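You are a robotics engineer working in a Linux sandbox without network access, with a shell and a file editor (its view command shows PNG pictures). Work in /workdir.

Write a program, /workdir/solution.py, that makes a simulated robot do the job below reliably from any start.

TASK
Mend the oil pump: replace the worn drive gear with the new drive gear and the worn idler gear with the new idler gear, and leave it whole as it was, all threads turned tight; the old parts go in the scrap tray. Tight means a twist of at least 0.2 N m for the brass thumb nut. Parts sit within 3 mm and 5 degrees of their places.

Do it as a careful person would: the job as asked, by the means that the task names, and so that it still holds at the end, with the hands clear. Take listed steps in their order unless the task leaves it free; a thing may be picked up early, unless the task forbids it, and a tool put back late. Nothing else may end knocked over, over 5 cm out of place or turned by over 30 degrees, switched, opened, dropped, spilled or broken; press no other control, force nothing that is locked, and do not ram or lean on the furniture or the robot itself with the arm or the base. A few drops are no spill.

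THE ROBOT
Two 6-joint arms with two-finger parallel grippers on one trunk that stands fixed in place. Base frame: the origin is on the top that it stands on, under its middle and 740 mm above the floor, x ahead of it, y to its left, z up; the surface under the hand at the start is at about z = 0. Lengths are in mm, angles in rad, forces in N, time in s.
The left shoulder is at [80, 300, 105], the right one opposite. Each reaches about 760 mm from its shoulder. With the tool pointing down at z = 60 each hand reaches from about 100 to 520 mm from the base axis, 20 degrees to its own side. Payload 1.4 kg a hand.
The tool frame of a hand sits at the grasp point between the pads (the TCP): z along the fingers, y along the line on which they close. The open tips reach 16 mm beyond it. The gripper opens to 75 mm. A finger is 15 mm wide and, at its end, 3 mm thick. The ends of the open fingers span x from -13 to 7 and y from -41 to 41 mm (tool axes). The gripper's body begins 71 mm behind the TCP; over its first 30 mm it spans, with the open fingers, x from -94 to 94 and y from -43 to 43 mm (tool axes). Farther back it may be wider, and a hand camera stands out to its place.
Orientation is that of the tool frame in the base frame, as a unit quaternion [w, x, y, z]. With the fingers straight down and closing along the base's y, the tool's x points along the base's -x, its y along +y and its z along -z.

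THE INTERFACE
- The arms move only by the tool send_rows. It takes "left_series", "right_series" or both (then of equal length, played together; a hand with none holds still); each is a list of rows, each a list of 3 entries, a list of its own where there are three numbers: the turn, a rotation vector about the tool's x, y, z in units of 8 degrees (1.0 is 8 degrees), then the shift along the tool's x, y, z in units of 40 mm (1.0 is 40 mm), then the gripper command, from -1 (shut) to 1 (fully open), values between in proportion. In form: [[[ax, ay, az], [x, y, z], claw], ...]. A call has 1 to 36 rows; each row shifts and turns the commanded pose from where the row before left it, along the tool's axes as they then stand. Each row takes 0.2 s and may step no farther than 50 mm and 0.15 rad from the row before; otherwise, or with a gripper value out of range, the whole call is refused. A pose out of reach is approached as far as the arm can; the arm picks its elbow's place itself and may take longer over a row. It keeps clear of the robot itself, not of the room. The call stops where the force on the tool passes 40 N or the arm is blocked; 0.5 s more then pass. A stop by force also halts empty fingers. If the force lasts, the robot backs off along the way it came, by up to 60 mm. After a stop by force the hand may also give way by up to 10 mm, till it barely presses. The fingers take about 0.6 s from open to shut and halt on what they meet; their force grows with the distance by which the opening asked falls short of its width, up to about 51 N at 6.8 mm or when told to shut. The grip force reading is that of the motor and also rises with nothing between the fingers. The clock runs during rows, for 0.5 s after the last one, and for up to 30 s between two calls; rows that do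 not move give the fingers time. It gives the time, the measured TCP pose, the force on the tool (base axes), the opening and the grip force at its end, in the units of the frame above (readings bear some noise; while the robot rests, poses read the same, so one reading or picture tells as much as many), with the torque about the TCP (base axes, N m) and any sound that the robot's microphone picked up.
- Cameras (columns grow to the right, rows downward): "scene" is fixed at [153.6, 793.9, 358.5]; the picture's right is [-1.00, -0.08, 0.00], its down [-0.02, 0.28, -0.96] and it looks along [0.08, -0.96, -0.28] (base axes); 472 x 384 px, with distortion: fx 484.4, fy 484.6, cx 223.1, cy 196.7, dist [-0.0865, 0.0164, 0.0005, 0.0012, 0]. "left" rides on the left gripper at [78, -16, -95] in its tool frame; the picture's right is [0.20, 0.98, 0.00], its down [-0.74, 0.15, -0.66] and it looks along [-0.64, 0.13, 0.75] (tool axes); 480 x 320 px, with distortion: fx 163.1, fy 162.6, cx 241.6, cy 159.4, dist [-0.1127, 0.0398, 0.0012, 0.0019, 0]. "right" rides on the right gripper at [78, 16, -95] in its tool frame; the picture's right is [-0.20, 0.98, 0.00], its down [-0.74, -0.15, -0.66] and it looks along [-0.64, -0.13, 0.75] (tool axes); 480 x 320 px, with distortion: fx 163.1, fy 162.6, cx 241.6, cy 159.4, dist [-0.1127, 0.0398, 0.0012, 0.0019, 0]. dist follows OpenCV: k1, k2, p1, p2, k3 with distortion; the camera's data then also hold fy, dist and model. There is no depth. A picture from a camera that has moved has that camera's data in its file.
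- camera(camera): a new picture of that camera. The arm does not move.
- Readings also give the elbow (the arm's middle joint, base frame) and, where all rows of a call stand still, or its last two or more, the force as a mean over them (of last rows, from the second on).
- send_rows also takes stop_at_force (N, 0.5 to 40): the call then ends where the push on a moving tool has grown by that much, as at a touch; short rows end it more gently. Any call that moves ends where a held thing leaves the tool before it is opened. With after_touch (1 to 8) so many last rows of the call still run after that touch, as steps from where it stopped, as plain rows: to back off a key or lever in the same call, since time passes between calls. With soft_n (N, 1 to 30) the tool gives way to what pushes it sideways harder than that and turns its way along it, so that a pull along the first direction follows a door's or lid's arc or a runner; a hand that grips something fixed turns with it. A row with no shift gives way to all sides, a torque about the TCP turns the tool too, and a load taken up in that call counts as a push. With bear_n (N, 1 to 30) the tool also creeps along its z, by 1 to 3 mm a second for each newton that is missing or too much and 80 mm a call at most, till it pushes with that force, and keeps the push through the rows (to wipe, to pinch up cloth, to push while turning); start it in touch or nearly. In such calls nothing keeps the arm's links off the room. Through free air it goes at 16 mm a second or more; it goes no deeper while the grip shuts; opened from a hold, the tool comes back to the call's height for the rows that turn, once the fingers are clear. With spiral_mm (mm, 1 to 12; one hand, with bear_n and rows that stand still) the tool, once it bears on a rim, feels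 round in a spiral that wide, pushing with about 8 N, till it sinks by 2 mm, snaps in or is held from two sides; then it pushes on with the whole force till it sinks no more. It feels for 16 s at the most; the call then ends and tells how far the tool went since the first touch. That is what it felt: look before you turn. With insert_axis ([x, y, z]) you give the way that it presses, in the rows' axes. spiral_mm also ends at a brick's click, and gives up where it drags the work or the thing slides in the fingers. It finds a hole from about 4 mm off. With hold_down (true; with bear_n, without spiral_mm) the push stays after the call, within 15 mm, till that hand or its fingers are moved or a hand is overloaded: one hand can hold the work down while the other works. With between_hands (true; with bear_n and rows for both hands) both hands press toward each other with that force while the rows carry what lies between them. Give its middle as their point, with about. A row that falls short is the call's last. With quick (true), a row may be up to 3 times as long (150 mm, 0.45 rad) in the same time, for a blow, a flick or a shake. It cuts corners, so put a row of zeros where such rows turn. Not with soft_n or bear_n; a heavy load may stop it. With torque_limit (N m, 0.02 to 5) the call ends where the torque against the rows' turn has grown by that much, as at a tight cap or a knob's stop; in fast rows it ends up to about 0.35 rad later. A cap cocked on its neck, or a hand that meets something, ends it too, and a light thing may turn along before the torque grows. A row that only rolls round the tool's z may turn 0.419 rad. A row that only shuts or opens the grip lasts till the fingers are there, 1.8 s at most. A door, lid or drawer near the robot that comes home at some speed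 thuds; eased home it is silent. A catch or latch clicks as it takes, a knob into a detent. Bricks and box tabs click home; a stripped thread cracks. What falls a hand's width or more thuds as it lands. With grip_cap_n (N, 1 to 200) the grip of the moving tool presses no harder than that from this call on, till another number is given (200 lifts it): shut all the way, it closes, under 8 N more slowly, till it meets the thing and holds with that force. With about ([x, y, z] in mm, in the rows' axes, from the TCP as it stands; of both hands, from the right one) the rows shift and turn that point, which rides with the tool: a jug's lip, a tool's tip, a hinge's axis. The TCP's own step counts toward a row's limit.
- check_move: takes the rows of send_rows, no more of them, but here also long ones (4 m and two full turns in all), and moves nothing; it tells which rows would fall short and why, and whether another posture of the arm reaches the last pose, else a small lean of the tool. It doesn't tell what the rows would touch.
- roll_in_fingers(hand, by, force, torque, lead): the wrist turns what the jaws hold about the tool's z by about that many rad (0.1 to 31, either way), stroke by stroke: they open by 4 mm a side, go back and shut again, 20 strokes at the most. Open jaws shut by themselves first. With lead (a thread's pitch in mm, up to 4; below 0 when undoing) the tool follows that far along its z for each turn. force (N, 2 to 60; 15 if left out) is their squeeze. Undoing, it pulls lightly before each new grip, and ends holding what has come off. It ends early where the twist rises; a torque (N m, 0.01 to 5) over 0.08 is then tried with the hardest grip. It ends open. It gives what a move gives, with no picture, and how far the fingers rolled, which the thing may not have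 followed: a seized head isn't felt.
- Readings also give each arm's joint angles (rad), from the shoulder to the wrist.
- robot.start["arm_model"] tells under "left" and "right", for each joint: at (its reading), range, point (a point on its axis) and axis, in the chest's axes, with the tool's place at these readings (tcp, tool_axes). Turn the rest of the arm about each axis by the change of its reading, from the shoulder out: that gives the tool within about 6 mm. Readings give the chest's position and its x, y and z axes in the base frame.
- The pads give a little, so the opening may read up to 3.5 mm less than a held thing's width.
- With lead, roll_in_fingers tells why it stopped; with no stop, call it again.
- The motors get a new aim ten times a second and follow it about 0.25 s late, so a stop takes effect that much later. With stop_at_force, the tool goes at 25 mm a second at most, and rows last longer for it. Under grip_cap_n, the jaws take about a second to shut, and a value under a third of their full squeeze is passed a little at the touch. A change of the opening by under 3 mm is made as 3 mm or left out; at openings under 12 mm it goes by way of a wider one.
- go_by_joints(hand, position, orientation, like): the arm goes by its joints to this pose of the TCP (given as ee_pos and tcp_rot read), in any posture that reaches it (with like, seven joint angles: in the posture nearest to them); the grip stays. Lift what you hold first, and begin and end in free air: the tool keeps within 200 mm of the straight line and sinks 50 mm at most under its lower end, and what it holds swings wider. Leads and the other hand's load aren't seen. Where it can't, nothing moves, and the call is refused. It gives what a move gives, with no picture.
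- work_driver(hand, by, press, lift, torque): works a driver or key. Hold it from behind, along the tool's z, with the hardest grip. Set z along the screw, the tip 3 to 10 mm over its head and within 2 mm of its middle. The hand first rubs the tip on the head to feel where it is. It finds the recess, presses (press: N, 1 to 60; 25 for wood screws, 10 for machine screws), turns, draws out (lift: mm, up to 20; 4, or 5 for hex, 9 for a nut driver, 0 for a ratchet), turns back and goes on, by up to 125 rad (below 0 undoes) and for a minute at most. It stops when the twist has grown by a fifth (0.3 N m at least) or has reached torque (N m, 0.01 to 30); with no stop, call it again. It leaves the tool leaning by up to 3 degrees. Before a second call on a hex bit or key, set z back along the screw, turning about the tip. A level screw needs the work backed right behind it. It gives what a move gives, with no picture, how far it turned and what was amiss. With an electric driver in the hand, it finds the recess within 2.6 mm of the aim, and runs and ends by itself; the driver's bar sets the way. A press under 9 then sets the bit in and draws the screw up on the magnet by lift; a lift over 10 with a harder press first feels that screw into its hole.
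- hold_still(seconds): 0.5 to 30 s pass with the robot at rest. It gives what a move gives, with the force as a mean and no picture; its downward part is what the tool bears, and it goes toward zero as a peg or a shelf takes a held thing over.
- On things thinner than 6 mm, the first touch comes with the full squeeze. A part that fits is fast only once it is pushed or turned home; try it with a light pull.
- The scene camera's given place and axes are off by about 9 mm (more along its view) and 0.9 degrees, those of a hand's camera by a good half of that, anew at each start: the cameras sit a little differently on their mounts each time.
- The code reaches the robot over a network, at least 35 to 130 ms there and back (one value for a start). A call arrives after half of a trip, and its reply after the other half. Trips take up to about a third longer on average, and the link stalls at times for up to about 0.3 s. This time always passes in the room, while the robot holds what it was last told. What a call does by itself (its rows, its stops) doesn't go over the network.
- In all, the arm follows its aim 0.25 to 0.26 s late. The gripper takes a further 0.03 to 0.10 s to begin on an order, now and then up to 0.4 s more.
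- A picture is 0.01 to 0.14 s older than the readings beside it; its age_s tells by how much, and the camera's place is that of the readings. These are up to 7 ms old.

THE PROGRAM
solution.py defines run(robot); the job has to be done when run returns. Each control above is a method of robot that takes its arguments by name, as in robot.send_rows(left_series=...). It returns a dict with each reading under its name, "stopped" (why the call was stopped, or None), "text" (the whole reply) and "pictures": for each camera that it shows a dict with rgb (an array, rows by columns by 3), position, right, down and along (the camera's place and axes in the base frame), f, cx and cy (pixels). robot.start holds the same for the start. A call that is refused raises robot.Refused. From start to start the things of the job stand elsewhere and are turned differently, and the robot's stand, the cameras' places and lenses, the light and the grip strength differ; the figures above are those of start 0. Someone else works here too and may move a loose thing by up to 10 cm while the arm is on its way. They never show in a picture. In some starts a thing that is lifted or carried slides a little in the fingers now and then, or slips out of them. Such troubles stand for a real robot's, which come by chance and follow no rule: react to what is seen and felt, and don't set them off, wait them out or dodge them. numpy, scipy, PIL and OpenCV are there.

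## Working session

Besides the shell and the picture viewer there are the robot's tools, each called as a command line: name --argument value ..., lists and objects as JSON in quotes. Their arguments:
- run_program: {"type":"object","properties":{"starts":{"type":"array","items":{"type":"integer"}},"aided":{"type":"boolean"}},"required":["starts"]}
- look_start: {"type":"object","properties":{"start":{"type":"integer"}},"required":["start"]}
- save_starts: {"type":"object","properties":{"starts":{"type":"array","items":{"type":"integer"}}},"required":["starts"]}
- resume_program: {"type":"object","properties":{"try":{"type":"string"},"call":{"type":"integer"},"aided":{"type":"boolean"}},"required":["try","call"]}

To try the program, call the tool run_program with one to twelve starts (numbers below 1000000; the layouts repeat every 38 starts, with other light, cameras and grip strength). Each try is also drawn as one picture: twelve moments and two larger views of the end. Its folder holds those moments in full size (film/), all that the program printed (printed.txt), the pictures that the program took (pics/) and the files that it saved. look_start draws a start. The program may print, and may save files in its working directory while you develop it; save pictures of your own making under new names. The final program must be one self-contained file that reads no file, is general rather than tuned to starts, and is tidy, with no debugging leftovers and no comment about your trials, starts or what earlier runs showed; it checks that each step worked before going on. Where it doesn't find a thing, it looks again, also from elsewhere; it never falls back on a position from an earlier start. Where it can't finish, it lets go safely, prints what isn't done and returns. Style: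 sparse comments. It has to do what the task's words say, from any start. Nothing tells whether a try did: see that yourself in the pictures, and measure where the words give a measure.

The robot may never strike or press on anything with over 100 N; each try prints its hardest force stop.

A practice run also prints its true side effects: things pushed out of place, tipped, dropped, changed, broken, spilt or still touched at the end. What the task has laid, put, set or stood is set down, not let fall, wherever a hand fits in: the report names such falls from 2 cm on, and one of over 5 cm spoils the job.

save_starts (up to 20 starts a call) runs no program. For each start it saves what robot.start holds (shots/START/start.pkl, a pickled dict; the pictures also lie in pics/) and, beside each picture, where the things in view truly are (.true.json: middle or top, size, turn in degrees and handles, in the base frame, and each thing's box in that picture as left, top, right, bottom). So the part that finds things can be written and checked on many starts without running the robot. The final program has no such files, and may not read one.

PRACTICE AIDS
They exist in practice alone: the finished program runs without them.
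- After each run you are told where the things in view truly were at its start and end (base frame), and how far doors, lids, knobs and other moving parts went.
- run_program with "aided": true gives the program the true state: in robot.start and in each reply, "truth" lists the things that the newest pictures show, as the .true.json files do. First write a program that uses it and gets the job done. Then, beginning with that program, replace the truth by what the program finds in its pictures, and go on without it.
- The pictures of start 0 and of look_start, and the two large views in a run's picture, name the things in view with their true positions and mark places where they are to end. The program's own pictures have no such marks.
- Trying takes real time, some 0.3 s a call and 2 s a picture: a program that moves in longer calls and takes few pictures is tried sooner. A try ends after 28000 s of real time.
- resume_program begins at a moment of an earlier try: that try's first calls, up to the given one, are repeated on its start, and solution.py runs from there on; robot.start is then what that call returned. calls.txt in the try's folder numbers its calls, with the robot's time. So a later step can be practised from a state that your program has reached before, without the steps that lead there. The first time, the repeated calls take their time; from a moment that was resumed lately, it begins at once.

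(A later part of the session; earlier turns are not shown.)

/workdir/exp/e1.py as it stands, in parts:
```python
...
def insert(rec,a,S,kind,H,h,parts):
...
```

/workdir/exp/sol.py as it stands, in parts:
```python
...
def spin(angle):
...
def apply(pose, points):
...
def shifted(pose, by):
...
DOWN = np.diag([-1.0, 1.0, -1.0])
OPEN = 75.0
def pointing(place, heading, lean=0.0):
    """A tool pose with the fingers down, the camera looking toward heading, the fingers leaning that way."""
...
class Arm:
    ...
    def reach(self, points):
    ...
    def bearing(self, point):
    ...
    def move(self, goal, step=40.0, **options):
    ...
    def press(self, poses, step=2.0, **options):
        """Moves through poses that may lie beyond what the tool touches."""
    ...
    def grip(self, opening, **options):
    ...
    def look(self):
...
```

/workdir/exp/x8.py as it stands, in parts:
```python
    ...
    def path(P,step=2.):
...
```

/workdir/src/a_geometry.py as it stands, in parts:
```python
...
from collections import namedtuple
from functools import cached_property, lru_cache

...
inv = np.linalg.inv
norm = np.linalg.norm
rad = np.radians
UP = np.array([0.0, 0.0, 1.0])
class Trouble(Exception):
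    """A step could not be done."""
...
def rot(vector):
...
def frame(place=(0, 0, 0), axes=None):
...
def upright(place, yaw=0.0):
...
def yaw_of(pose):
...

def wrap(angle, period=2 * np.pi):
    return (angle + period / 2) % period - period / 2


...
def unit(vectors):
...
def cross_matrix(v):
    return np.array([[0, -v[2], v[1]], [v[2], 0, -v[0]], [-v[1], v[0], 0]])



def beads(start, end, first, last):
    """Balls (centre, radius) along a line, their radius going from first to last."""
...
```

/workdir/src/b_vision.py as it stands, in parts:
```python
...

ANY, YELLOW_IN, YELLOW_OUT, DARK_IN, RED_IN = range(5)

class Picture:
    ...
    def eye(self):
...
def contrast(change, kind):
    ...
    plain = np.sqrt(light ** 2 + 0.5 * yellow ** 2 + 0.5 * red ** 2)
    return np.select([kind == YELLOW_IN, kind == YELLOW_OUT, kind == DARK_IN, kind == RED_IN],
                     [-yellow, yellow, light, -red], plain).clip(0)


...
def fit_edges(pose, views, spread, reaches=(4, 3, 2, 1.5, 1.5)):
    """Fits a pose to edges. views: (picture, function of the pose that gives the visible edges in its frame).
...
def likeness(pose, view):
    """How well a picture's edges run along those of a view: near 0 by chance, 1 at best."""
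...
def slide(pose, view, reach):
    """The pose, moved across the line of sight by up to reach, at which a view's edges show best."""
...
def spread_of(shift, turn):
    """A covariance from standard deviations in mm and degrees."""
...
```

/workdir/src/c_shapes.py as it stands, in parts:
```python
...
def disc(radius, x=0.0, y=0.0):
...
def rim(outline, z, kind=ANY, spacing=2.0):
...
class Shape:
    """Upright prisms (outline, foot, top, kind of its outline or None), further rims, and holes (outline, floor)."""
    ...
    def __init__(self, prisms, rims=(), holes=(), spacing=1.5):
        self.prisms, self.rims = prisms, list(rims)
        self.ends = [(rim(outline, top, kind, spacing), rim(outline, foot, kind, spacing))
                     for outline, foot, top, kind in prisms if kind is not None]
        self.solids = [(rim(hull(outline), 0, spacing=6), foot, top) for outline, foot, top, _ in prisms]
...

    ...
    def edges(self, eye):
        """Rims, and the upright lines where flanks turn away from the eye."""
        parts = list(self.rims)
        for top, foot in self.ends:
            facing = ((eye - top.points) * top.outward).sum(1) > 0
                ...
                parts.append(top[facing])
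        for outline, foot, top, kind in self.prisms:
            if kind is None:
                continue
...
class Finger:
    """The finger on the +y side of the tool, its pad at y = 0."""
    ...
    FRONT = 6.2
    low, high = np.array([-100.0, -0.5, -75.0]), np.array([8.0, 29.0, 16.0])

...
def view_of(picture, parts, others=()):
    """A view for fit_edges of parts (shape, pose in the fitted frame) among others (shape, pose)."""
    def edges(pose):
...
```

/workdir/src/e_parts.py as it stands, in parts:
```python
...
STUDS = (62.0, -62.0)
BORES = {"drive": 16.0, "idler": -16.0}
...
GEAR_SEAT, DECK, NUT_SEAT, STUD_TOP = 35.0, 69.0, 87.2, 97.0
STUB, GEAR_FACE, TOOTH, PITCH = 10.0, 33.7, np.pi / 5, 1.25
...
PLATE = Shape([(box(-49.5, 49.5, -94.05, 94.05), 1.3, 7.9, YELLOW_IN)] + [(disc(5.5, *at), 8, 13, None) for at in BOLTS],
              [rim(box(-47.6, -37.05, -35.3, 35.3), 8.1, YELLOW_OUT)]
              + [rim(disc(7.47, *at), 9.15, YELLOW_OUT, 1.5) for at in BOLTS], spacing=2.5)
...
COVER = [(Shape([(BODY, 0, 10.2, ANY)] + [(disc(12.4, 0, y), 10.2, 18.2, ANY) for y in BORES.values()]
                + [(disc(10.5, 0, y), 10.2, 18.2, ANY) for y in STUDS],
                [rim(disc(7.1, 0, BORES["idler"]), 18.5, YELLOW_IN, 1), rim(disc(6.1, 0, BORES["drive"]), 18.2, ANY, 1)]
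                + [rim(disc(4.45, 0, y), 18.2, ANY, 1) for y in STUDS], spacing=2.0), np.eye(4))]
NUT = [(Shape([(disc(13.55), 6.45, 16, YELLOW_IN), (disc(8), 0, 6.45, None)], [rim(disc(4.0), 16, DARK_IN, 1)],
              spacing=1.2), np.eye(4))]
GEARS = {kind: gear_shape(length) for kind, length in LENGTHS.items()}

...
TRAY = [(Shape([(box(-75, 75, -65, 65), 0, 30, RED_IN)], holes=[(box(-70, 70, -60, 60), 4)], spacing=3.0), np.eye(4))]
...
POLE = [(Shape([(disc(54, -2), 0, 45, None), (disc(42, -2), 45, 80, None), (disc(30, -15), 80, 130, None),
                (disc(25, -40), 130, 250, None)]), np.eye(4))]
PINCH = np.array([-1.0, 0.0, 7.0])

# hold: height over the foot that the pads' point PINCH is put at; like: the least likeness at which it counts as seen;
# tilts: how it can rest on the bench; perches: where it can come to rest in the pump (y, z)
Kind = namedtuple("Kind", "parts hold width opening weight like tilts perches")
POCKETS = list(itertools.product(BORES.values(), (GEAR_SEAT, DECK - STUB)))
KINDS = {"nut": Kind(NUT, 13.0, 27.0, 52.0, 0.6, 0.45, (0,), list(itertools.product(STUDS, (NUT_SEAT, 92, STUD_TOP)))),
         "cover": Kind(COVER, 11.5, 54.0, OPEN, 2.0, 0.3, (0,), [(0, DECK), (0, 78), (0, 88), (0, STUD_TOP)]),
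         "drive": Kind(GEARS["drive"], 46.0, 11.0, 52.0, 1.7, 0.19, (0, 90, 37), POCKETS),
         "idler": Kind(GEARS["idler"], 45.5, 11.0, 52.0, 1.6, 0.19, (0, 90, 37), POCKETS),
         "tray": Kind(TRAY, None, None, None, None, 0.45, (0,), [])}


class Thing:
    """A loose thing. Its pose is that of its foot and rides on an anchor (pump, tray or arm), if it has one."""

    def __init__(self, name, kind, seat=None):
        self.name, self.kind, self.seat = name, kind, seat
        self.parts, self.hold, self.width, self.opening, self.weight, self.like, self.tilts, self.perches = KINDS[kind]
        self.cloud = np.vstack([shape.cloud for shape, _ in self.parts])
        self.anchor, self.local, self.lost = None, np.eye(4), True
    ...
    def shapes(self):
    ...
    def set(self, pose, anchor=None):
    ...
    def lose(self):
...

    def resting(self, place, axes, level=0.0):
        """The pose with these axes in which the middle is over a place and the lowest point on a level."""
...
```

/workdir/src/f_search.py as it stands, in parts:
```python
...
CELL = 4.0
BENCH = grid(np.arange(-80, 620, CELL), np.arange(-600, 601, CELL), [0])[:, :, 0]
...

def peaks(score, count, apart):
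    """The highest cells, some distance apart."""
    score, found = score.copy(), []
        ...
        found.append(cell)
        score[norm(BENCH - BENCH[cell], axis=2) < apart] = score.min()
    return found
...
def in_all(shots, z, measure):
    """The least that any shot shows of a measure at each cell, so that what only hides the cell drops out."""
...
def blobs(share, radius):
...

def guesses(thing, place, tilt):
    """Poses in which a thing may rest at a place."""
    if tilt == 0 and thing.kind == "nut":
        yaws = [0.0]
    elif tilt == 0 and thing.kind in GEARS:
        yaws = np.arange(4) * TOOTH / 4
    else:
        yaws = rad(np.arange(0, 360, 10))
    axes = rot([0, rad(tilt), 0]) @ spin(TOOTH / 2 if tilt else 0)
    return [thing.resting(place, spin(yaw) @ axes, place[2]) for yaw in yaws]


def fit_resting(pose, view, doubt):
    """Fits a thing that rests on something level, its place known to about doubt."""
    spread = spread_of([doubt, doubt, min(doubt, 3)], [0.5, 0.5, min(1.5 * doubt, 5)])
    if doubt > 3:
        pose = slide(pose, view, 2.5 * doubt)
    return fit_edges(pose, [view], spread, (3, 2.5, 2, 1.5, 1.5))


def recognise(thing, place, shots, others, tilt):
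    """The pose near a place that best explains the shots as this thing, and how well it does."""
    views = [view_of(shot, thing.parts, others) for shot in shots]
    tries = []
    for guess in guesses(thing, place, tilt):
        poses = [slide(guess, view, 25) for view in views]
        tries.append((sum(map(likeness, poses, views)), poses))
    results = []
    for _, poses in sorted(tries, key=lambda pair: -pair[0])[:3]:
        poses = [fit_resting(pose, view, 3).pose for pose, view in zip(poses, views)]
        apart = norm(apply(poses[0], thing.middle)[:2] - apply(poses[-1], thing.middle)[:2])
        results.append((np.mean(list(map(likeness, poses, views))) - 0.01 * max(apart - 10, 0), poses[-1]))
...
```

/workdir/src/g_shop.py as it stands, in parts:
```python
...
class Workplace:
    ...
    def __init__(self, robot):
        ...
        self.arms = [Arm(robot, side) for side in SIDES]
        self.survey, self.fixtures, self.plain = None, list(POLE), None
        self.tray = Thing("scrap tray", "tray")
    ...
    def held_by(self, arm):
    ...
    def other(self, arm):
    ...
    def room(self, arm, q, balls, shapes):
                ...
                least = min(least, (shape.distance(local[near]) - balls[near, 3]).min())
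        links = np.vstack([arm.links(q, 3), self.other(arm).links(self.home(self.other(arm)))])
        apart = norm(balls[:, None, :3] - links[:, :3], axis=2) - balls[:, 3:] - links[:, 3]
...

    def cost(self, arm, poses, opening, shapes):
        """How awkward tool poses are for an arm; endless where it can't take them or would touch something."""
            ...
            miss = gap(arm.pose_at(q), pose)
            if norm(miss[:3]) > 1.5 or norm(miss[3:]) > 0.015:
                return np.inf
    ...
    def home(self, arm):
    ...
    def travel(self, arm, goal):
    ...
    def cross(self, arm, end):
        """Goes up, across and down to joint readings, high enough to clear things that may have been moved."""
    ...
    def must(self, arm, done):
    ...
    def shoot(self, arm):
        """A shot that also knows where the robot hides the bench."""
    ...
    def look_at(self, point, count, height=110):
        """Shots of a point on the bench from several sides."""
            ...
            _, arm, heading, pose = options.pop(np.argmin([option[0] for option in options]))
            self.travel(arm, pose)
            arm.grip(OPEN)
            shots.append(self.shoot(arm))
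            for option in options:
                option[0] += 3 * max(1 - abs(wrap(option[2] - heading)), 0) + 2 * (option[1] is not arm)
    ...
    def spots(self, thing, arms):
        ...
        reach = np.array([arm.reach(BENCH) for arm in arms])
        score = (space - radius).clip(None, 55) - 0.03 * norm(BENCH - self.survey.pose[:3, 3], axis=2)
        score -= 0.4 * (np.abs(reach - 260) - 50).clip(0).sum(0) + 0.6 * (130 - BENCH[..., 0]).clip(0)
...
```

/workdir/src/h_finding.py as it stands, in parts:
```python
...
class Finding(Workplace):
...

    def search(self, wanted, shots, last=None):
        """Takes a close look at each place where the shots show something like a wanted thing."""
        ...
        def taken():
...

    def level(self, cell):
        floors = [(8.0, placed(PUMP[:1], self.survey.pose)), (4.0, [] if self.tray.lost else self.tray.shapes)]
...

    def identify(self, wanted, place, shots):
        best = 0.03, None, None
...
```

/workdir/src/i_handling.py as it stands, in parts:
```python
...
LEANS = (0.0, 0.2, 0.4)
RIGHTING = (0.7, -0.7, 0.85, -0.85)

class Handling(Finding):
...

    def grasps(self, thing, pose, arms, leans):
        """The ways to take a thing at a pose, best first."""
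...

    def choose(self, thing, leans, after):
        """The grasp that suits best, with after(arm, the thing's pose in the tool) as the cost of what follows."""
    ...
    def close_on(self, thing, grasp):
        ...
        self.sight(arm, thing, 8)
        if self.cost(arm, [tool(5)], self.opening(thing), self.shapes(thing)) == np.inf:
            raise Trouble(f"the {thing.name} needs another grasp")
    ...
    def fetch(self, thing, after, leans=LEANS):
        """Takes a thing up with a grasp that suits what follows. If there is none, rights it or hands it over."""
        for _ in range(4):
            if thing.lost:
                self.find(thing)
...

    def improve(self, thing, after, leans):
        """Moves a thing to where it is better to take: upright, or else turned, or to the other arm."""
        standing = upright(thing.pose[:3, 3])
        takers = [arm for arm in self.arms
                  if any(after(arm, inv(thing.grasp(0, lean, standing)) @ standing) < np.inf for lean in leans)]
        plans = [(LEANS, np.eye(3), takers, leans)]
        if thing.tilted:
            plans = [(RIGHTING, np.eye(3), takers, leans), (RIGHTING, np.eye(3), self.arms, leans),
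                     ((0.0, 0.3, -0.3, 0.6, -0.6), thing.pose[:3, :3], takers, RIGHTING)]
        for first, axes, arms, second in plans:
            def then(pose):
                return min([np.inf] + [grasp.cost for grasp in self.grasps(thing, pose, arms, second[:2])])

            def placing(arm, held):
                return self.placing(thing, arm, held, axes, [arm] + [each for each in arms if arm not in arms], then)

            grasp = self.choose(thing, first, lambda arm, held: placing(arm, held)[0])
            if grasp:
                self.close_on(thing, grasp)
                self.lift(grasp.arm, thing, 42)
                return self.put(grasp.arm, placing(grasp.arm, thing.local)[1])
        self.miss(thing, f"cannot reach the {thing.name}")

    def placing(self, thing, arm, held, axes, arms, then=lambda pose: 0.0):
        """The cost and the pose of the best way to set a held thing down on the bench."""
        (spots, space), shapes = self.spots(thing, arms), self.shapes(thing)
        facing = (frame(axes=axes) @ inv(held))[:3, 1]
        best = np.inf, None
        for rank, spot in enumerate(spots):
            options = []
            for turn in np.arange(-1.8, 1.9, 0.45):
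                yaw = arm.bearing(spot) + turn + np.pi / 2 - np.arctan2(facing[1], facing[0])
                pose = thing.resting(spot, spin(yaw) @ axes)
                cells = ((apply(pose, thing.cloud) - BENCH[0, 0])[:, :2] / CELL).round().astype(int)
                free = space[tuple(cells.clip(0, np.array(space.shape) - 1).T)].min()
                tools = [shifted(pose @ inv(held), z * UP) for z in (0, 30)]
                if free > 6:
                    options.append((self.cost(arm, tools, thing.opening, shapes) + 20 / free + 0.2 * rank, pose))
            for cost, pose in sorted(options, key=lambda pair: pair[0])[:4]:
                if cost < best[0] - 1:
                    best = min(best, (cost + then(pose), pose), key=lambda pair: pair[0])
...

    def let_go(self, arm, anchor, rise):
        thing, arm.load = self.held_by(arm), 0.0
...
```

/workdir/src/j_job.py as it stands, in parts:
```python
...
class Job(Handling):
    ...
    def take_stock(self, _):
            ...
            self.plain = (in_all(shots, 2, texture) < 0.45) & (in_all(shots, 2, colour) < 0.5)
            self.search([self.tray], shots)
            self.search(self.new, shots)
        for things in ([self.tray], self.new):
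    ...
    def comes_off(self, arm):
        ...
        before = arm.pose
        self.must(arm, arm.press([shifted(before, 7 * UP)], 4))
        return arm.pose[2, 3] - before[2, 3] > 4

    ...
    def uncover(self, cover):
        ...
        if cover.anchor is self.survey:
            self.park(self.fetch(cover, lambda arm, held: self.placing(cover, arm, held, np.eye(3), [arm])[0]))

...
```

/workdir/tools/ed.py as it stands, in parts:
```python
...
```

```bash
cd /workdir && python3 - <<'E'
import sys;sys.path.insert(0,'tools')
from ed import *
p='src/j_job.py'
sub(p,"[shifted(before, 7 * UP)], 4))\n        return arm.pose[2, 3] - before[2, 3] > 4","[shifted(before, 8 * UP)], 4))\n        return arm.pose[2, 3] - before[2, 3] > 2.8")
p='src/b_vision.py'
sub(p,"ANY, YELLOW_IN, YELLOW_OUT, DARK_IN, RED_IN = range(5)","ANY, BRASS, YELLOW_IN, YELLOW_OUT, DARK_IN, RED_IN = range(6)")
sub(p,'''    return np.select([kind == YELLOW_IN, kind == YELLOW_OUT, kind == DARK_IN, kind == RED_IN],
                     [-yellow, yellow, light, -red], plain).clip(0)''','''    return np.select([kind == BRASS, kind == YELLOW_IN, kind == YELLOW_OUT, kind == DARK_IN, kind == RED_IN],
                     [np.maximum(-yellow, 0.5 * plain), -yellow, yellow, light, -red], plain).clip(0)''')
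p='src/c_shapes.py'
between(p,"        for top, foot in self.ends:","        for outline, foot, top, kind in self.prisms:\n            if kind is None",'''        for edges, outward in self.ends:
            flank = ((eye - edges.points) * edges.outward).sum(1) > 0
            face = (eye[2] - edges.points[0, 2]) * outward > 0
            parts.append(edges[flank | face if edges.kind[0] == ANY else flank ^ face])
''')
sub(p,'''        self.ends = [(rim(outline, top, kind, spacing), rim(outline, foot, kind, spacing))
                     for outline, foot, top, kind in prisms if kind is not None]''','''        self.ends = [(rim(outline, z, kind, spacing), outward) for outline, foot, top, kind in prisms
                     if kind is not None for z, outward in ((top, 1), (foot, -1))]''')
p='src/e_parts.py'
between(p,"NUT = [(Shape","GEARS = {",'''NUT = [(Shape([(disc(13.55), 6.45, 16, BRASS), (disc(8), 0, 6.45, ANY)],
              [rim(disc(4.0), z, DARK_IN, 1) for z in (-0.1, 16)], spacing=1.2), np.eye(4))]
''')
between(p,'KINDS = {"nut"','class Thing','''KINDS = {"nut": Kind(NUT, 12.5, 27.0, 52.0, 0.6, 0.4, (0, 180, 90, 49), PERCHES),
         "cover": Kind(COVER, 11.5, 54.0, OPEN, 2.0, 0.3, (0, 180), [(0, z) for z in (DECK, 78, 88, STUD_TOP)]),
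         "drive": Kind(GEARS["drive"], 46.0, 11.0, 52.0, 1.7, 0.19, (0, 110, 90, 38), POCKETS),
         "idler": Kind(GEARS["idler"], 45.5, 11.0, 52.0, 1.6, 0.19, (0, 90, 128, 38), POCKETS),
         "tray": Kind(TRAY, None, None, None, None, 0.45, (0,), [])}


''')
sub(p,'KINDS = {"nut"','PERCHES = list(itertools.product(STUDS, (NUT_SEAT, 92, STUD_TOP)))\nKINDS = {"nut"')
p='src/f_search.py'
between(p,'def guesses(',None,'''def guesses(thing, place, tilt):
    """Poses in which a thing may rest at a place."""
    flat = tilt % 180 == 0
    yaws = [0.0] if flat and thing.kind != "cover" else rad(np.arange(0, 360, 10))
    spins = np.linspace(0, TOOTH, 4 if flat else 2, endpoint=False) if thing.kind in GEARS else [0.0]
    return [thing.resting(place, spin(yaw) @ rot([0, rad(tilt), 0]) @ spin(own), place[2])
            for yaw, own in itertools.product(yaws, spins)]


def fit_resting(pose, view, doubt):
    """Fits a thing that rests on something level, its place known to about doubt."""
    tipped, turn = abs(pose[2, 2]) < 0.95, min(1.5 * doubt, 5)
    spread = spread_of([doubt, doubt, min(doubt, 3)], [0.5 + 1.5 * tipped, 0.5 + 1.5 * tipped, turn])
    spread[3:, 3:] += tipped * np.outer(pose[:3, 2], pose[:3, 2]) * rad(turn) ** 2
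    if doubt > 3:
        pose = slide(pose, view, 2.5 * doubt)
    return fit_edges(pose, [view], spread, (3, 2.5, 2, 1.5, 1.5))


def recognise(thing, place, shots, others, tilt):
    """How well two shots are explained as this thing near a place, and its pose."""
    views = [view_of(shot, thing.parts, others) for shot in shots]
    tries = [(likeness(pose, view), pose) for i, guess in enumerate(guesses(thing, place, tilt))
             for view in views for pose in [slide(guess, view, 25)]]
    results = []
    for _, guess in sorted(tries, key=lambda pair: -pair[0])[:6]:
        poses = [fit_resting(slide(guess, view, 15), view, 3).pose for view in views]
        apart = norm(apply(poses[0], thing.middle)[:2] - apply(poses[-1], thing.middle)[:2])
        results.append((np.mean(list(map(likeness, poses, views))) - 0.01 * max(apart - 10, 0), poses[-1]))
    return max(results, key=lambda pair: pair[0])
'''.replace("for i, guess in enumerate(guesses(thing, place, tilt))","for guess in guesses(thing, place, tilt)"))
E
cat > /tmp/t.py <<'E'
import sys,re,time;sys.path.insert(0,'/workdir/tools')
from dev import *
ims=[]
cases=[('033_start3',61,[324,84,0],'drive','T110'),('033_start3',85,[312,68,0],'drive','T110'),('033_start3',102,[256,-108,8],'drive','F'),('033_start3',202,[248,228,0],'drive','F'),
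('033_start4',67,[348,-16,0],'drive','T110'),('033_start4',136,[316,100,0],'drive','F'),('033_start4',263,[288,-76,8],'nut','T180'),('033_start4',300,[284,-76,8],'nut','T180'),('033_start4',277,[380,-224,0],'nut','F'),('033_start4',234,[193,-137,0],'nut','T0'),
('033_start12',62,[144,44,0],'drive','T90'),('033_start12',20,[128,36,0],'drive','T90'),('032_start8',68,[0,-476,0],'idler','F'),('032_start3',22,[48,88,0],'idler','T0')]
last=None
for run,i,place,kind,lab in cases:
    if run!=last: S=data(run)['shots'];last=run
    th=Thing('x',kind);ps=[pic_of(S[k]) for k in (i-1,i)];o=context(S[i],'thumb nut' if lab=='T0' else '');t=time.time()
    r=[recognise(th,np.array(place,float),ps,o,tl) for tl in th.tilts]
    print(run,i,lab,{tl:round(float(x[0]),2) for tl,x in zip(th.tilts,r)},round(time.time()-t))
    if lab[0]=='T': ims.append(overlay(S[i],th.parts,max(r,key=lambda x:x[0])[1],o,r=40,k=3))
cv2.imwrite('view/a.png',np.vstack([np.hstack(ims[i:i+3]) for i in range(0,len(ims)//3*3,3)])[...,::-1])
E
python3 /tmp/t.py
```

```text
033_start3 61 T110 {0: 0.05, 110: 0.43, 90: 0.23, 38: 0.11} 20
033_start3 85 T110 {0: 0.05, 110: 0.45, 90: 0.25, 38: 0.08} 21
033_start3 102 F {0: 0.05, 110: 0.21, 90: 0.24, 38: 0.18} 19
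033_start3 202 F {0: 0.06, 110: 0.22, 90: 0.25, 38: 0.12} 20
033_start4 67 T110 {0: 0.03, 110: 0.45, 90: 0.26, 38: 0.11} 17
033_start4 136 F {0: 0.1, 110: 0.25, 90: 0.19, 38: 0.16} 17
033_start4 263 T180 {0: 0.49, 180: 0.73, 90: 0.4, 49: 0.45} 3
033_start4 300 T180 {0: 0.47, 180: 0.72, 90: 0.38, 49: 0.44} 3
033_start4 277 F {0: 0.33, 180: 0.31, 90: 0.59, 49: 0.49} 3
033_start4 234 T0 {0: 0.96, 180: 0.62, 90: 0.71, 49: 0.71} 3
033_start12 62 T90 {0: 0.09, 110: 0.33, 90: 0.48, 38: 0.18} 17
033_start12 20 T90 {0: 0.07, 110: 0.25, 90: 0.47, 38: 0.2} 17
032_start8 68 F {0: 0.06, 90: 0.35, 128: 0.19, 38: 0.09} 17
032_start3 22 T0 {0: 0.29, 90: 0.14, 128: 0.11, 38: 0.15} 16
```

View /workdir/view/a.png

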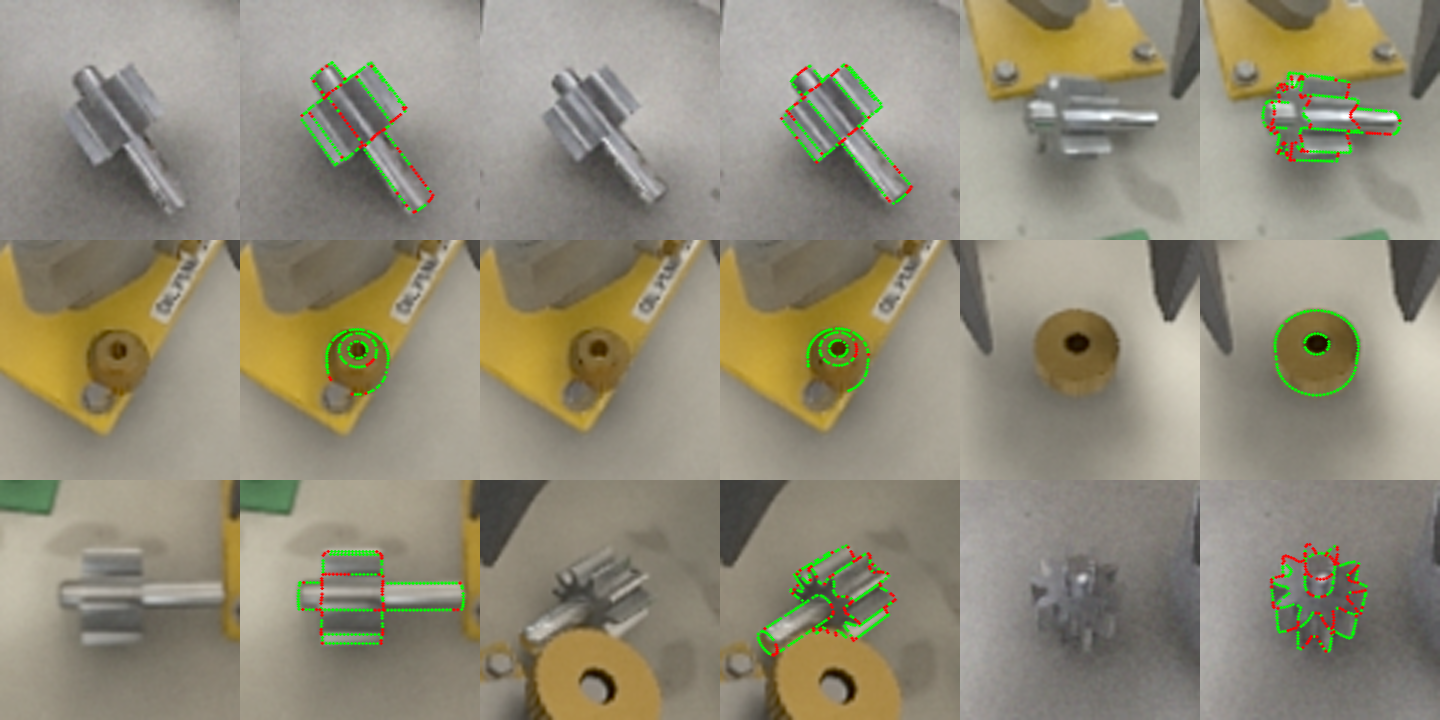

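```bash
cd /workdir && cat > /tmp/t.py <<'E'
import sys,re;sys.path.insert(0,'/workdir/tools')
from dev import *
d=data('033_start3')
for e in d['log']:
    if 'out of reach' in e[3].get('text',''):
        h='left' if 'left_series' in e[2] else 'right';p=d['log'][e[0]-2][3]
        print(e[0],len(e[2][h+'_series']),e[3]['text'].split('\n')[-1][:330],e[3][h+'_ee_pos'],e[3][h+'_joint angles'],'from',[x[3].get(h+'_joint angles') for x in d['log'][e[0]-4:e[0]-1] if h+'_joint angles' in x[3]][-1])
st=pickle.load(open(glob.glob('shots/*/start.pkl')[0],'rb'));print(st['arm_model']['left']['range'])
E
python3 /tmp/t.py
```

```text
762 31 chest axes: [[1.0, 0.0, 0.0], [0.0, 1.0, 0.0], [0.0, 0.0, 1.0]] [97.2, 142.5, 131.4] [1.482, 0.716, 0.0, 0.81, 1.4, 1.56, 0.014] from [-0.787, -0.175, 0.0, 1.806, 1.508, 1.576, -0.005]
878 12 chest axes: [[1.0, 0.0, 0.0], [0.0, 1.0, 0.0], [0.0, 0.0, 1.0]] [99.4, 196.8, 114.5] [0.929, -0.459, 0.0, 2.231, 1.419, 1.531, 0.564] from [0.658, -0.024, 0.0, 1.798, 1.183, 1.522, -0.038]
[[-2.58309, 3.01942], [-1.53589, 2.05949], [0.0, 0.0], [0.03491, 3.05433], [-1.53589, 1.53589], [0.03491, 3.10669], [-2.05949, 2.05949]]
```

```bash
cd /workdir && cat > /tmp/t.py <<'E'
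import sys,re;sys.path.insert(0,'/workdir/tools')
from dev import *
d=data('033_start3')
for e in d['log']:
    if 'out of reach' in e[3].get('text',''): print([l for l in e[3]['text'].split('\n') if 'out of reach' in l])
E
python3 /tmp/t.py
```

```text
['right hand out of reach, approached as far as the arm can: row 27 (row 27: the arm would meet the other arm; short by 10.0 mm and 0.017 rad)']
["left hand out of reach, approached as far as the arm can: row 8 (row 8: the arm would meet the robot's body; short by 6.0 mm and 0.017 rad)"]
```

```bash
cd /workdir && python3 - <<'E'
import sys;sys.path.insert(0,'tools')
from ed import *
p='src/a_geometry.py'
sub(p,"def wrap(",'''def tilt_of(pose):
    return np.arccos(np.clip(pose[2, 2], -1, 1))


def wrap(''')
sub(p,"    return np.array([[0, -v[2], v[1]], [v[2], 0, -v[0]], [-v[1], v[0], 0]])\n\n\n\n","    return np.array([[0, -v[2], v[1]], [v[2], 0, -v[0]], [-v[1], v[0], 0]])\n\n\n")
p='src/c_shapes.py'
sub(p,"    low, high = np.array([-100.0","    TIP = np.r_[np.c_[BACK, 0 * Z, Z][:4], [[FRONT, 0, Z[0]]]]\n    low, high = np.array([-100.0")
p='src/e_parts.py'
between(p,'# hold: height','class Thing','''# hold: height over the foot that the pads' point PINCH is put at; like: the least likeness at which it counts as seen;
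# tilts: how it can rest on the bench; stages: tilts by which it is righted; perches: rests in the pump (y, z)
Kind = namedtuple("Kind", "parts hold width opening weight like tilts stages perches")
IN_POCKETS = list(itertools.product(BORES.values(), (GEAR_SEAT, DECK - STUB)))
ON_STUD = list(itertools.product(STUDS, (NUT_SEAT, 92, STUD_TOP)))
ON_STUDS = [(0, z) for z in (DECK, 78, 88, STUD_TOP)]
KINDS = {"nut": Kind(NUT, 12.5, 27.0, 52.0, 0.6, 0.48, (0, 180, 90, 49), (0, 22, 95, 105), ON_STUD),
         "cover": Kind(COVER, 11.5, 54.0, OPEN, 2.0, 0.3, (0, 180), (0,), ON_STUDS),
         "drive": Kind(GEARS["drive"], 46.0, 11.0, 52.0, 1.7, 0.19, (0, 110, 90, 38), (0, 88), IN_POCKETS),
         "idler": Kind(GEARS["idler"], 45.5, 11.0, 52.0, 1.6, 0.19, (0, 90, 128, 38), (0, 88), IN_POCKETS),
         "tray": Kind(TRAY, 0.0, 0.0, 0.0, 0.0, 0.45, (0,), (0,), [])}


''')
sub(p,'''        self.parts, self.hold, self.width, self.opening, self.weight, self.like, self.tilts, self.perches = KINDS[kind]
''','''        vars(self).update(KINDS[kind]._asdict())
''')
between(p,'    def resting(self',None,'''    def floor(self, pose):
        return apply(pose, self.cloud)[:, 2].min()

    def resting(self, place, axes):
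        """The pose with these axes in which the middle is over a place and the lowest point level with it."""
        return frame([*(place[:2] - axes[:2] @ self.middle), place[2] - self.floor(frame(axes=axes))], axes)

    def turns(self, pose):
        return np.arange(16) * np.pi / 8 if abs(pose[2, 2]) > 0.95 and self.kind != "cover" else (0.0, np.pi)

    def grasp(self, turn, lean, pose=None):
        """A tool pose that takes the thing. For one on its side, turn and lean count toward its foot."""
        pose = self.pose if pose is None else pose
        if self.kind == "cover":
            turn += np.arctan2(*pose[1::-1, 1])
        elif abs(pose[2, 2]) < 0.95:
            turn, lean = turn + np.arctan2(*-pose[1::-1, 2]), lean * np.cos(turn)
        tool = pointing(apply(pose, self.hold * UP), turn, lean) @ frame(-PINCH)
        return shifted(tool, max(self.floor(pose) + 2.5 - apply(tool, Finger.TIP)[:, 2].min(), 0) * UP)
''')
sub('src/f_search.py',"spin(own), place[2])","spin(own))")
p='src/g_shop.py'
between(p,"        links = np.vstack([arm.links(q, 3)","    def cost(",'''        other = self.other(arm)
        for links, near in ((arm.links(q, 3), balls[balls[:, 3] < 40]), (other.links(self.home(other)) + [0, 0, 0, 20], balls)):
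            least = min(least, (norm(near[:, None, :3] - links[:, :3], axis=2) - near[:, 3:] - links[:, 3]).min())
        return min(least, 40.0)

''')
sub(p,"            if norm(miss[:3]) > 1.5 or norm(miss[3:]) > 0.015:","            if norm(miss[:3]) > 1.5 or norm(miss[3:]) > 0.015 or arm.reach(pose[:3, 3]) < 130:")
sub(p,'''            self.travel(arm, pose)
            arm.grip(OPEN)
            shots.append(self.shoot(arm))
''','''            with suppress(Trouble):
                self.travel(arm, pose)
                arm.grip(OPEN)
                shots.append(self.shoot(arm))
''')
sub(p,"0.03 * norm(BENCH - self.survey.pose","0.08 * norm(BENCH - self.survey.pose")
sub(p,"self.survey, self.fixtures, self.plain = None, list(POLE), None","self.survey, self.fixtures = None, list(POLE)\n        self.plain = self.busy = None")
sub('src/a_geometry.py',"from functools import","from contextlib import suppress\nfrom functools import")
p='src/h_finding.py'
between(p,"    def search(self","    def level(",'''    def taken(self):
        return self.known([shape for shape in self.shapes(self.tray) if shape[0] is not PLATE])

    def promise(self, thing, shots):
        """A map of the bench that is high where the shots show something like a thing."""
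        z, radius, weight = {"nut": (12, 12, 1), "cover": (12, 40, 2)}.get(thing.kind, (20, 14, 1))
        if thing.kind == "nut":
            hue = in_all(shots, z, yellow)
        elif thing.name.startswith("worn"):
            hue = in_all(shots, z, colour) * (1 - in_all(shots, z, yellow))
        else:
            hue = 1 - in_all(shots, z, colour)
        share = in_all(shots, z, texture) * hue * ~self.taken()
        return weight * (blobs(share, radius) - 0.7 * blobs(share, 2.8 * radius))

    def search(self, wanted, shots, last=None):
        """Takes a close look at each place where the shots show something like a wanted thing."""
        first = next(thing for thing in wanted if thing.lost)
        if first.kind == "tray":
            return self.search_tray(shots)
        score = self.promise(first, shots)
        score *= (np.min([arm.reach(BENCH) for arm in self.arms], 0) < 540) & (BENCH[..., 0] > -45)
        rank, doubtful = score.copy(), []
        if last is not None:
            rank *= (1 - 0.6 * self.busy) / (1 + (apart(last) / 150) ** 2)
        for place in first.misses:
            rank *= np.where(apart(place) < 20, 0.4, 1)
        for cell in peaks(rank, 5, 40):
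            missing = [thing for thing in wanted if thing.lost]
            if missing and score[cell] > 0.1 and not self.taken()[cell]:
                first.misses.append(BENCH[cell])
                doubtful += self.identify(missing, BENCH[cell])
                self.accept(doubtful, 0.12)
        self.accept(doubtful, 0.03)

    def accept(self, finds, least):
        for margin, thing, pose, shot in sorted(finds, key=lambda row: -row[0]):
            if margin > least and thing.lost and not self.mistaken(thing, pose):
                thing.set(pose)
                self.sight_shaft(thing, shot)

''')
between(p,"    def identify(",None,'''    def identify(self, wanted, place):
        """What a close look at a place may show: (likeness to spare, thing, pose, shot)."""
        shots, finds = self.look_at(place, 2), []
        if not shots:
            return finds
        score = self.promise(wanted[0], shots) * (apart(place) < 35)
        cell, = peaks(score, 1, 0)
        for tilt in zip(*(thing.tilts for thing in wanted)) if score[cell] > 0.05 else ():
            for thing, degrees in zip(wanted, tilt):
                like, pose = recognise(thing, BENCH[cell] + self.level(cell) * UP, shots, self.shapes(), degrees)
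                finds.append((like - thing.like - 0.12 * (degrees % 180 > 0), thing, pose, shots[-1]))
            if wanted[0].kind in GEARS and max(row[0] for row in finds) > 0.12:
                break
        return finds
''')
sub('src/f_search.py',"def peaks(",'''def apart(place):
    return norm((BENCH - place)[..., :2], axis=2)


def peaks(''')
sub('src/f_search.py','''def peaks(score, count, apart):
    """The highest cells, some distance apart."""''','''def peaks(score, count, distance):
    """The highest cells, some distance apart."""''')
sub('src/f_search.py',"score[norm(BENCH - BENCH[cell], axis=2) < apart] = score.min()","score[apart(BENCH[cell]) < distance] = score.min()")
sub('src/f_search.py',"        apart = norm(apply(poses[0]","        split = norm(apply(poses[0]")
sub('src/f_search.py',"max(apart - 10, 0)","max(split - 10, 0)")
sub('src/g_shop.py',"norm(BENCH - self.survey.pose[:3, 3], axis=2)","apart(self.survey.pose[:3, 3])")
p='src/i_handling.py'
sub(p,"RIGHTING = (0.7, -0.7, 0.85, -0.85)","RIGHTING = (0.6, 0.8, 0.4, -0.4, -0.6)")
between(p,"    def grasps(","    def choose(",'''    def grasp_cost(self, thing, pose, arm, turn, lean, rises=(3, 22)):
        tool = shifted(thing.grasp(turn, lean, pose), max(-thing.floor(pose), 0) * UP)
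        return self.cost(arm, [shifted(tool, z * UP) for z in rises], self.opening(thing), self.shapes(thing)) + abs(lean)

    def grasps(self, thing, pose, arms, leans):
        """The ways to take a thing at a pose, best first."""
        found = [Grasp(self.grasp_cost(thing, pose, *way), *way) for way in itertools.product(arms, thing.turns(pose), leans)]
        return sorted((grasp for grasp in found if grasp.cost < np.inf), key=lambda grasp: grasp.cost)

''')
sub(p,"        if self.cost(arm, [tool(5)], self.opening(thing), self.shapes(thing)) == np.inf:","        if self.grasp_cost(thing, thing.pose, arm, grasp.turn, grasp.lean, [5]) == np.inf:")
sub(p,"        for _ in range(4):\n            if thing.lost:","        for _ in range(7):\n            if thing.lost:")
between(p,"    def improve(","    def let_go(",'''    def improve(self, thing, after, leans):
        """Moves a thing to where it is better to take: more upright, or else turned, or to the other arm."""
        standing, tilt = upright(thing.pose[:3, 3]), tilt_of(thing.pose)
        takers = [arm for arm in self.arms
                  if any(after(arm, inv(thing.grasp(0, lean, standing)) @ standing) < np.inf for lean in leans)]
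        plans = [(LEANS, 0.0, takers)]
        if thing.tilted:
            plans = [(RIGHTING, stage, arms) for stage in rad(thing.stages) if stage < tilt - 0.2
                     for arms in ([takers, self.arms] if len(takers) == 1 else [self.arms])]
            plans.append(((0.0, 0.3, -0.3, -0.6), tilt, self.arms))
        for first, stage, arms in plans:
            def then(pose):
                if stage < 0.5:
                    pose = upright(pose[:3, 3] * [1, 1, 0], yaw_of(pose))
                ways = self.grasps(thing, pose, arms, leans[:2] if stage < 0.5 else RIGHTING[:1])
                return ways[0].cost if ways else np.inf

            def placing(arm, held):
                return self.placing(thing, arm, held, stage, [arm] + [each for each in arms if arm not in arms], then)

            grasp = self.choose(thing, first, lambda arm, held: placing(arm, held)[0])
            if grasp:
                self.close_on(thing, grasp)
                self.lift(grasp.arm, thing, 42)
                return self.put(grasp.arm, placing(grasp.arm, thing.local)[1])
        self.miss(thing, f"cannot reach the {thing.name}")

    def placing(self, thing, arm, held, tilt, arms, then=lambda pose: 0.0):
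        """The cost and the pose of the best way to set a held thing down on the bench at a tilt."""
        (spots, space), shapes = self.spots(thing, arms), self.shapes(thing)
        axes = DOWN @ held[:3, :3]
        axes = rot(unit(np.cross(axes[:, 2], UP) + [0, 1e-6, 0]) * (tilt_of(axes) - tilt)) @ axes
        facing = (frame(axes=axes) @ inv(held))[:3, 1]
        best = np.inf, None
        for rank, spot in enumerate(spots):
            options = []
            for turn in np.arange(-1.8, 1.9, 0.45):
                yaw = arm.bearing(spot) + turn + np.pi / 2 - np.arctan2(facing[1], facing[0])
                pose = thing.resting(spot, spin(yaw) @ axes)
                cells = ((apply(pose, thing.cloud) - BENCH[0, 0])[:, :2] / CELL).round().astype(int)
                free = space[tuple(cells.clip(0, np.array(space.shape) - 1).T)].min()
                tools = [shifted(pose @ inv(held), z * UP) for z in (1, 30)]
                if free > 6:
                    options.append((self.cost(arm, tools, thing.opening, shapes) + 20 / free + 0.2 * rank, pose))
            for cost, pose in sorted(options, key=lambda pair: pair[0])[:4]:
                if cost < best[0] - 1:
                    best = min(best, (cost + then(pose), pose), key=lambda pair: pair[0])
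            if best[0] < np.inf and rank >= 2:
                break
        return best

    def park(self, arm):
        """Sets the held thing down on the bench, upright if the grasp allows."""
        thing = self.held_by(arm)
        tilts = [*rad(thing.stages), tilt_of(DOWN @ thing.local[:3, :3])]
        poses = (self.placing(thing, arm, thing.local, tilt, [arm])[1] for tilt in tilts)
        self.put(arm, next((pose for pose in poses if pose is not None), None))

    def put(self, arm, pose, anchor=None):
        """Sets the held thing down at a pose, feeling for what it is to stand on."""
        thing = self.held_by(arm)
        if pose is None:
            raise Trouble(f"no place to set the {thing.name} down")

        def tool(rise):
            return shifted(pose @ inv(thing.local), rise * UP)

        self.plain &= apart(pose[:3, 3]) > 6
        self.travel(arm, tool(36))
        self.sight_held(arm.look())
        self.must(arm, arm.move(tool(10), 8))
        for depth in (8, 14, 20, 26):
            self.must(arm, arm.press([tool(-depth)], 3))
            if thing.pose[2, 3] - pose[2, 3] + depth > 5:
                break
        self.let_go(arm, anchor, 40)
        if thing.tilted:
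            thing.lose()
        elif anchor is None:
            self.sight(arm, thing, 4)

''')
p='src/j_job.py'
sub(p,"self.placing(cover, arm, held, np.eye(3), [arm])","self.placing(cover, arm, held, 0.0, [arm])")
sub(p,'''            self.search([self.tray], shots)
''','''            self.busy = blobs(in_all(shots, 15, texture), 14)
            self.search([self.tray], shots)
''')
E
python3 tools/build.py y; cd exp && python3 -c "import dbg"; cd ..; grep -n "STEP\|slipped" runs/033_start4/log.txt | cut -c1-70 | tr '\n' ';'
```

```text
1:[0 0] STEP find the pump, the tray and the new gears;18:[72 162] STEP unscrew a thumb nut;45:[119 273] STEP unscrew a thumb nut;72:[165 381] STEP take the cover off;83:[184 409] STEP scrap the worn drive gear;94:[204 442] STEP scrap the worn idler gear;105:[224 475] STEP fit the new drive gear;114:[237 493] PRINT Trying to fit the new drive gear: the new drive ge;281:[698 1715] STEP fit the new idler gear;313:[757 1812] STEP put the cover on;327:[782 1847] STEP screw a thumb nut tight;339:[795 1866] PRINT Trying to screw a thumb nut tight: the thumb nut ;395:[1156 2581] STEP clear the hands;
```

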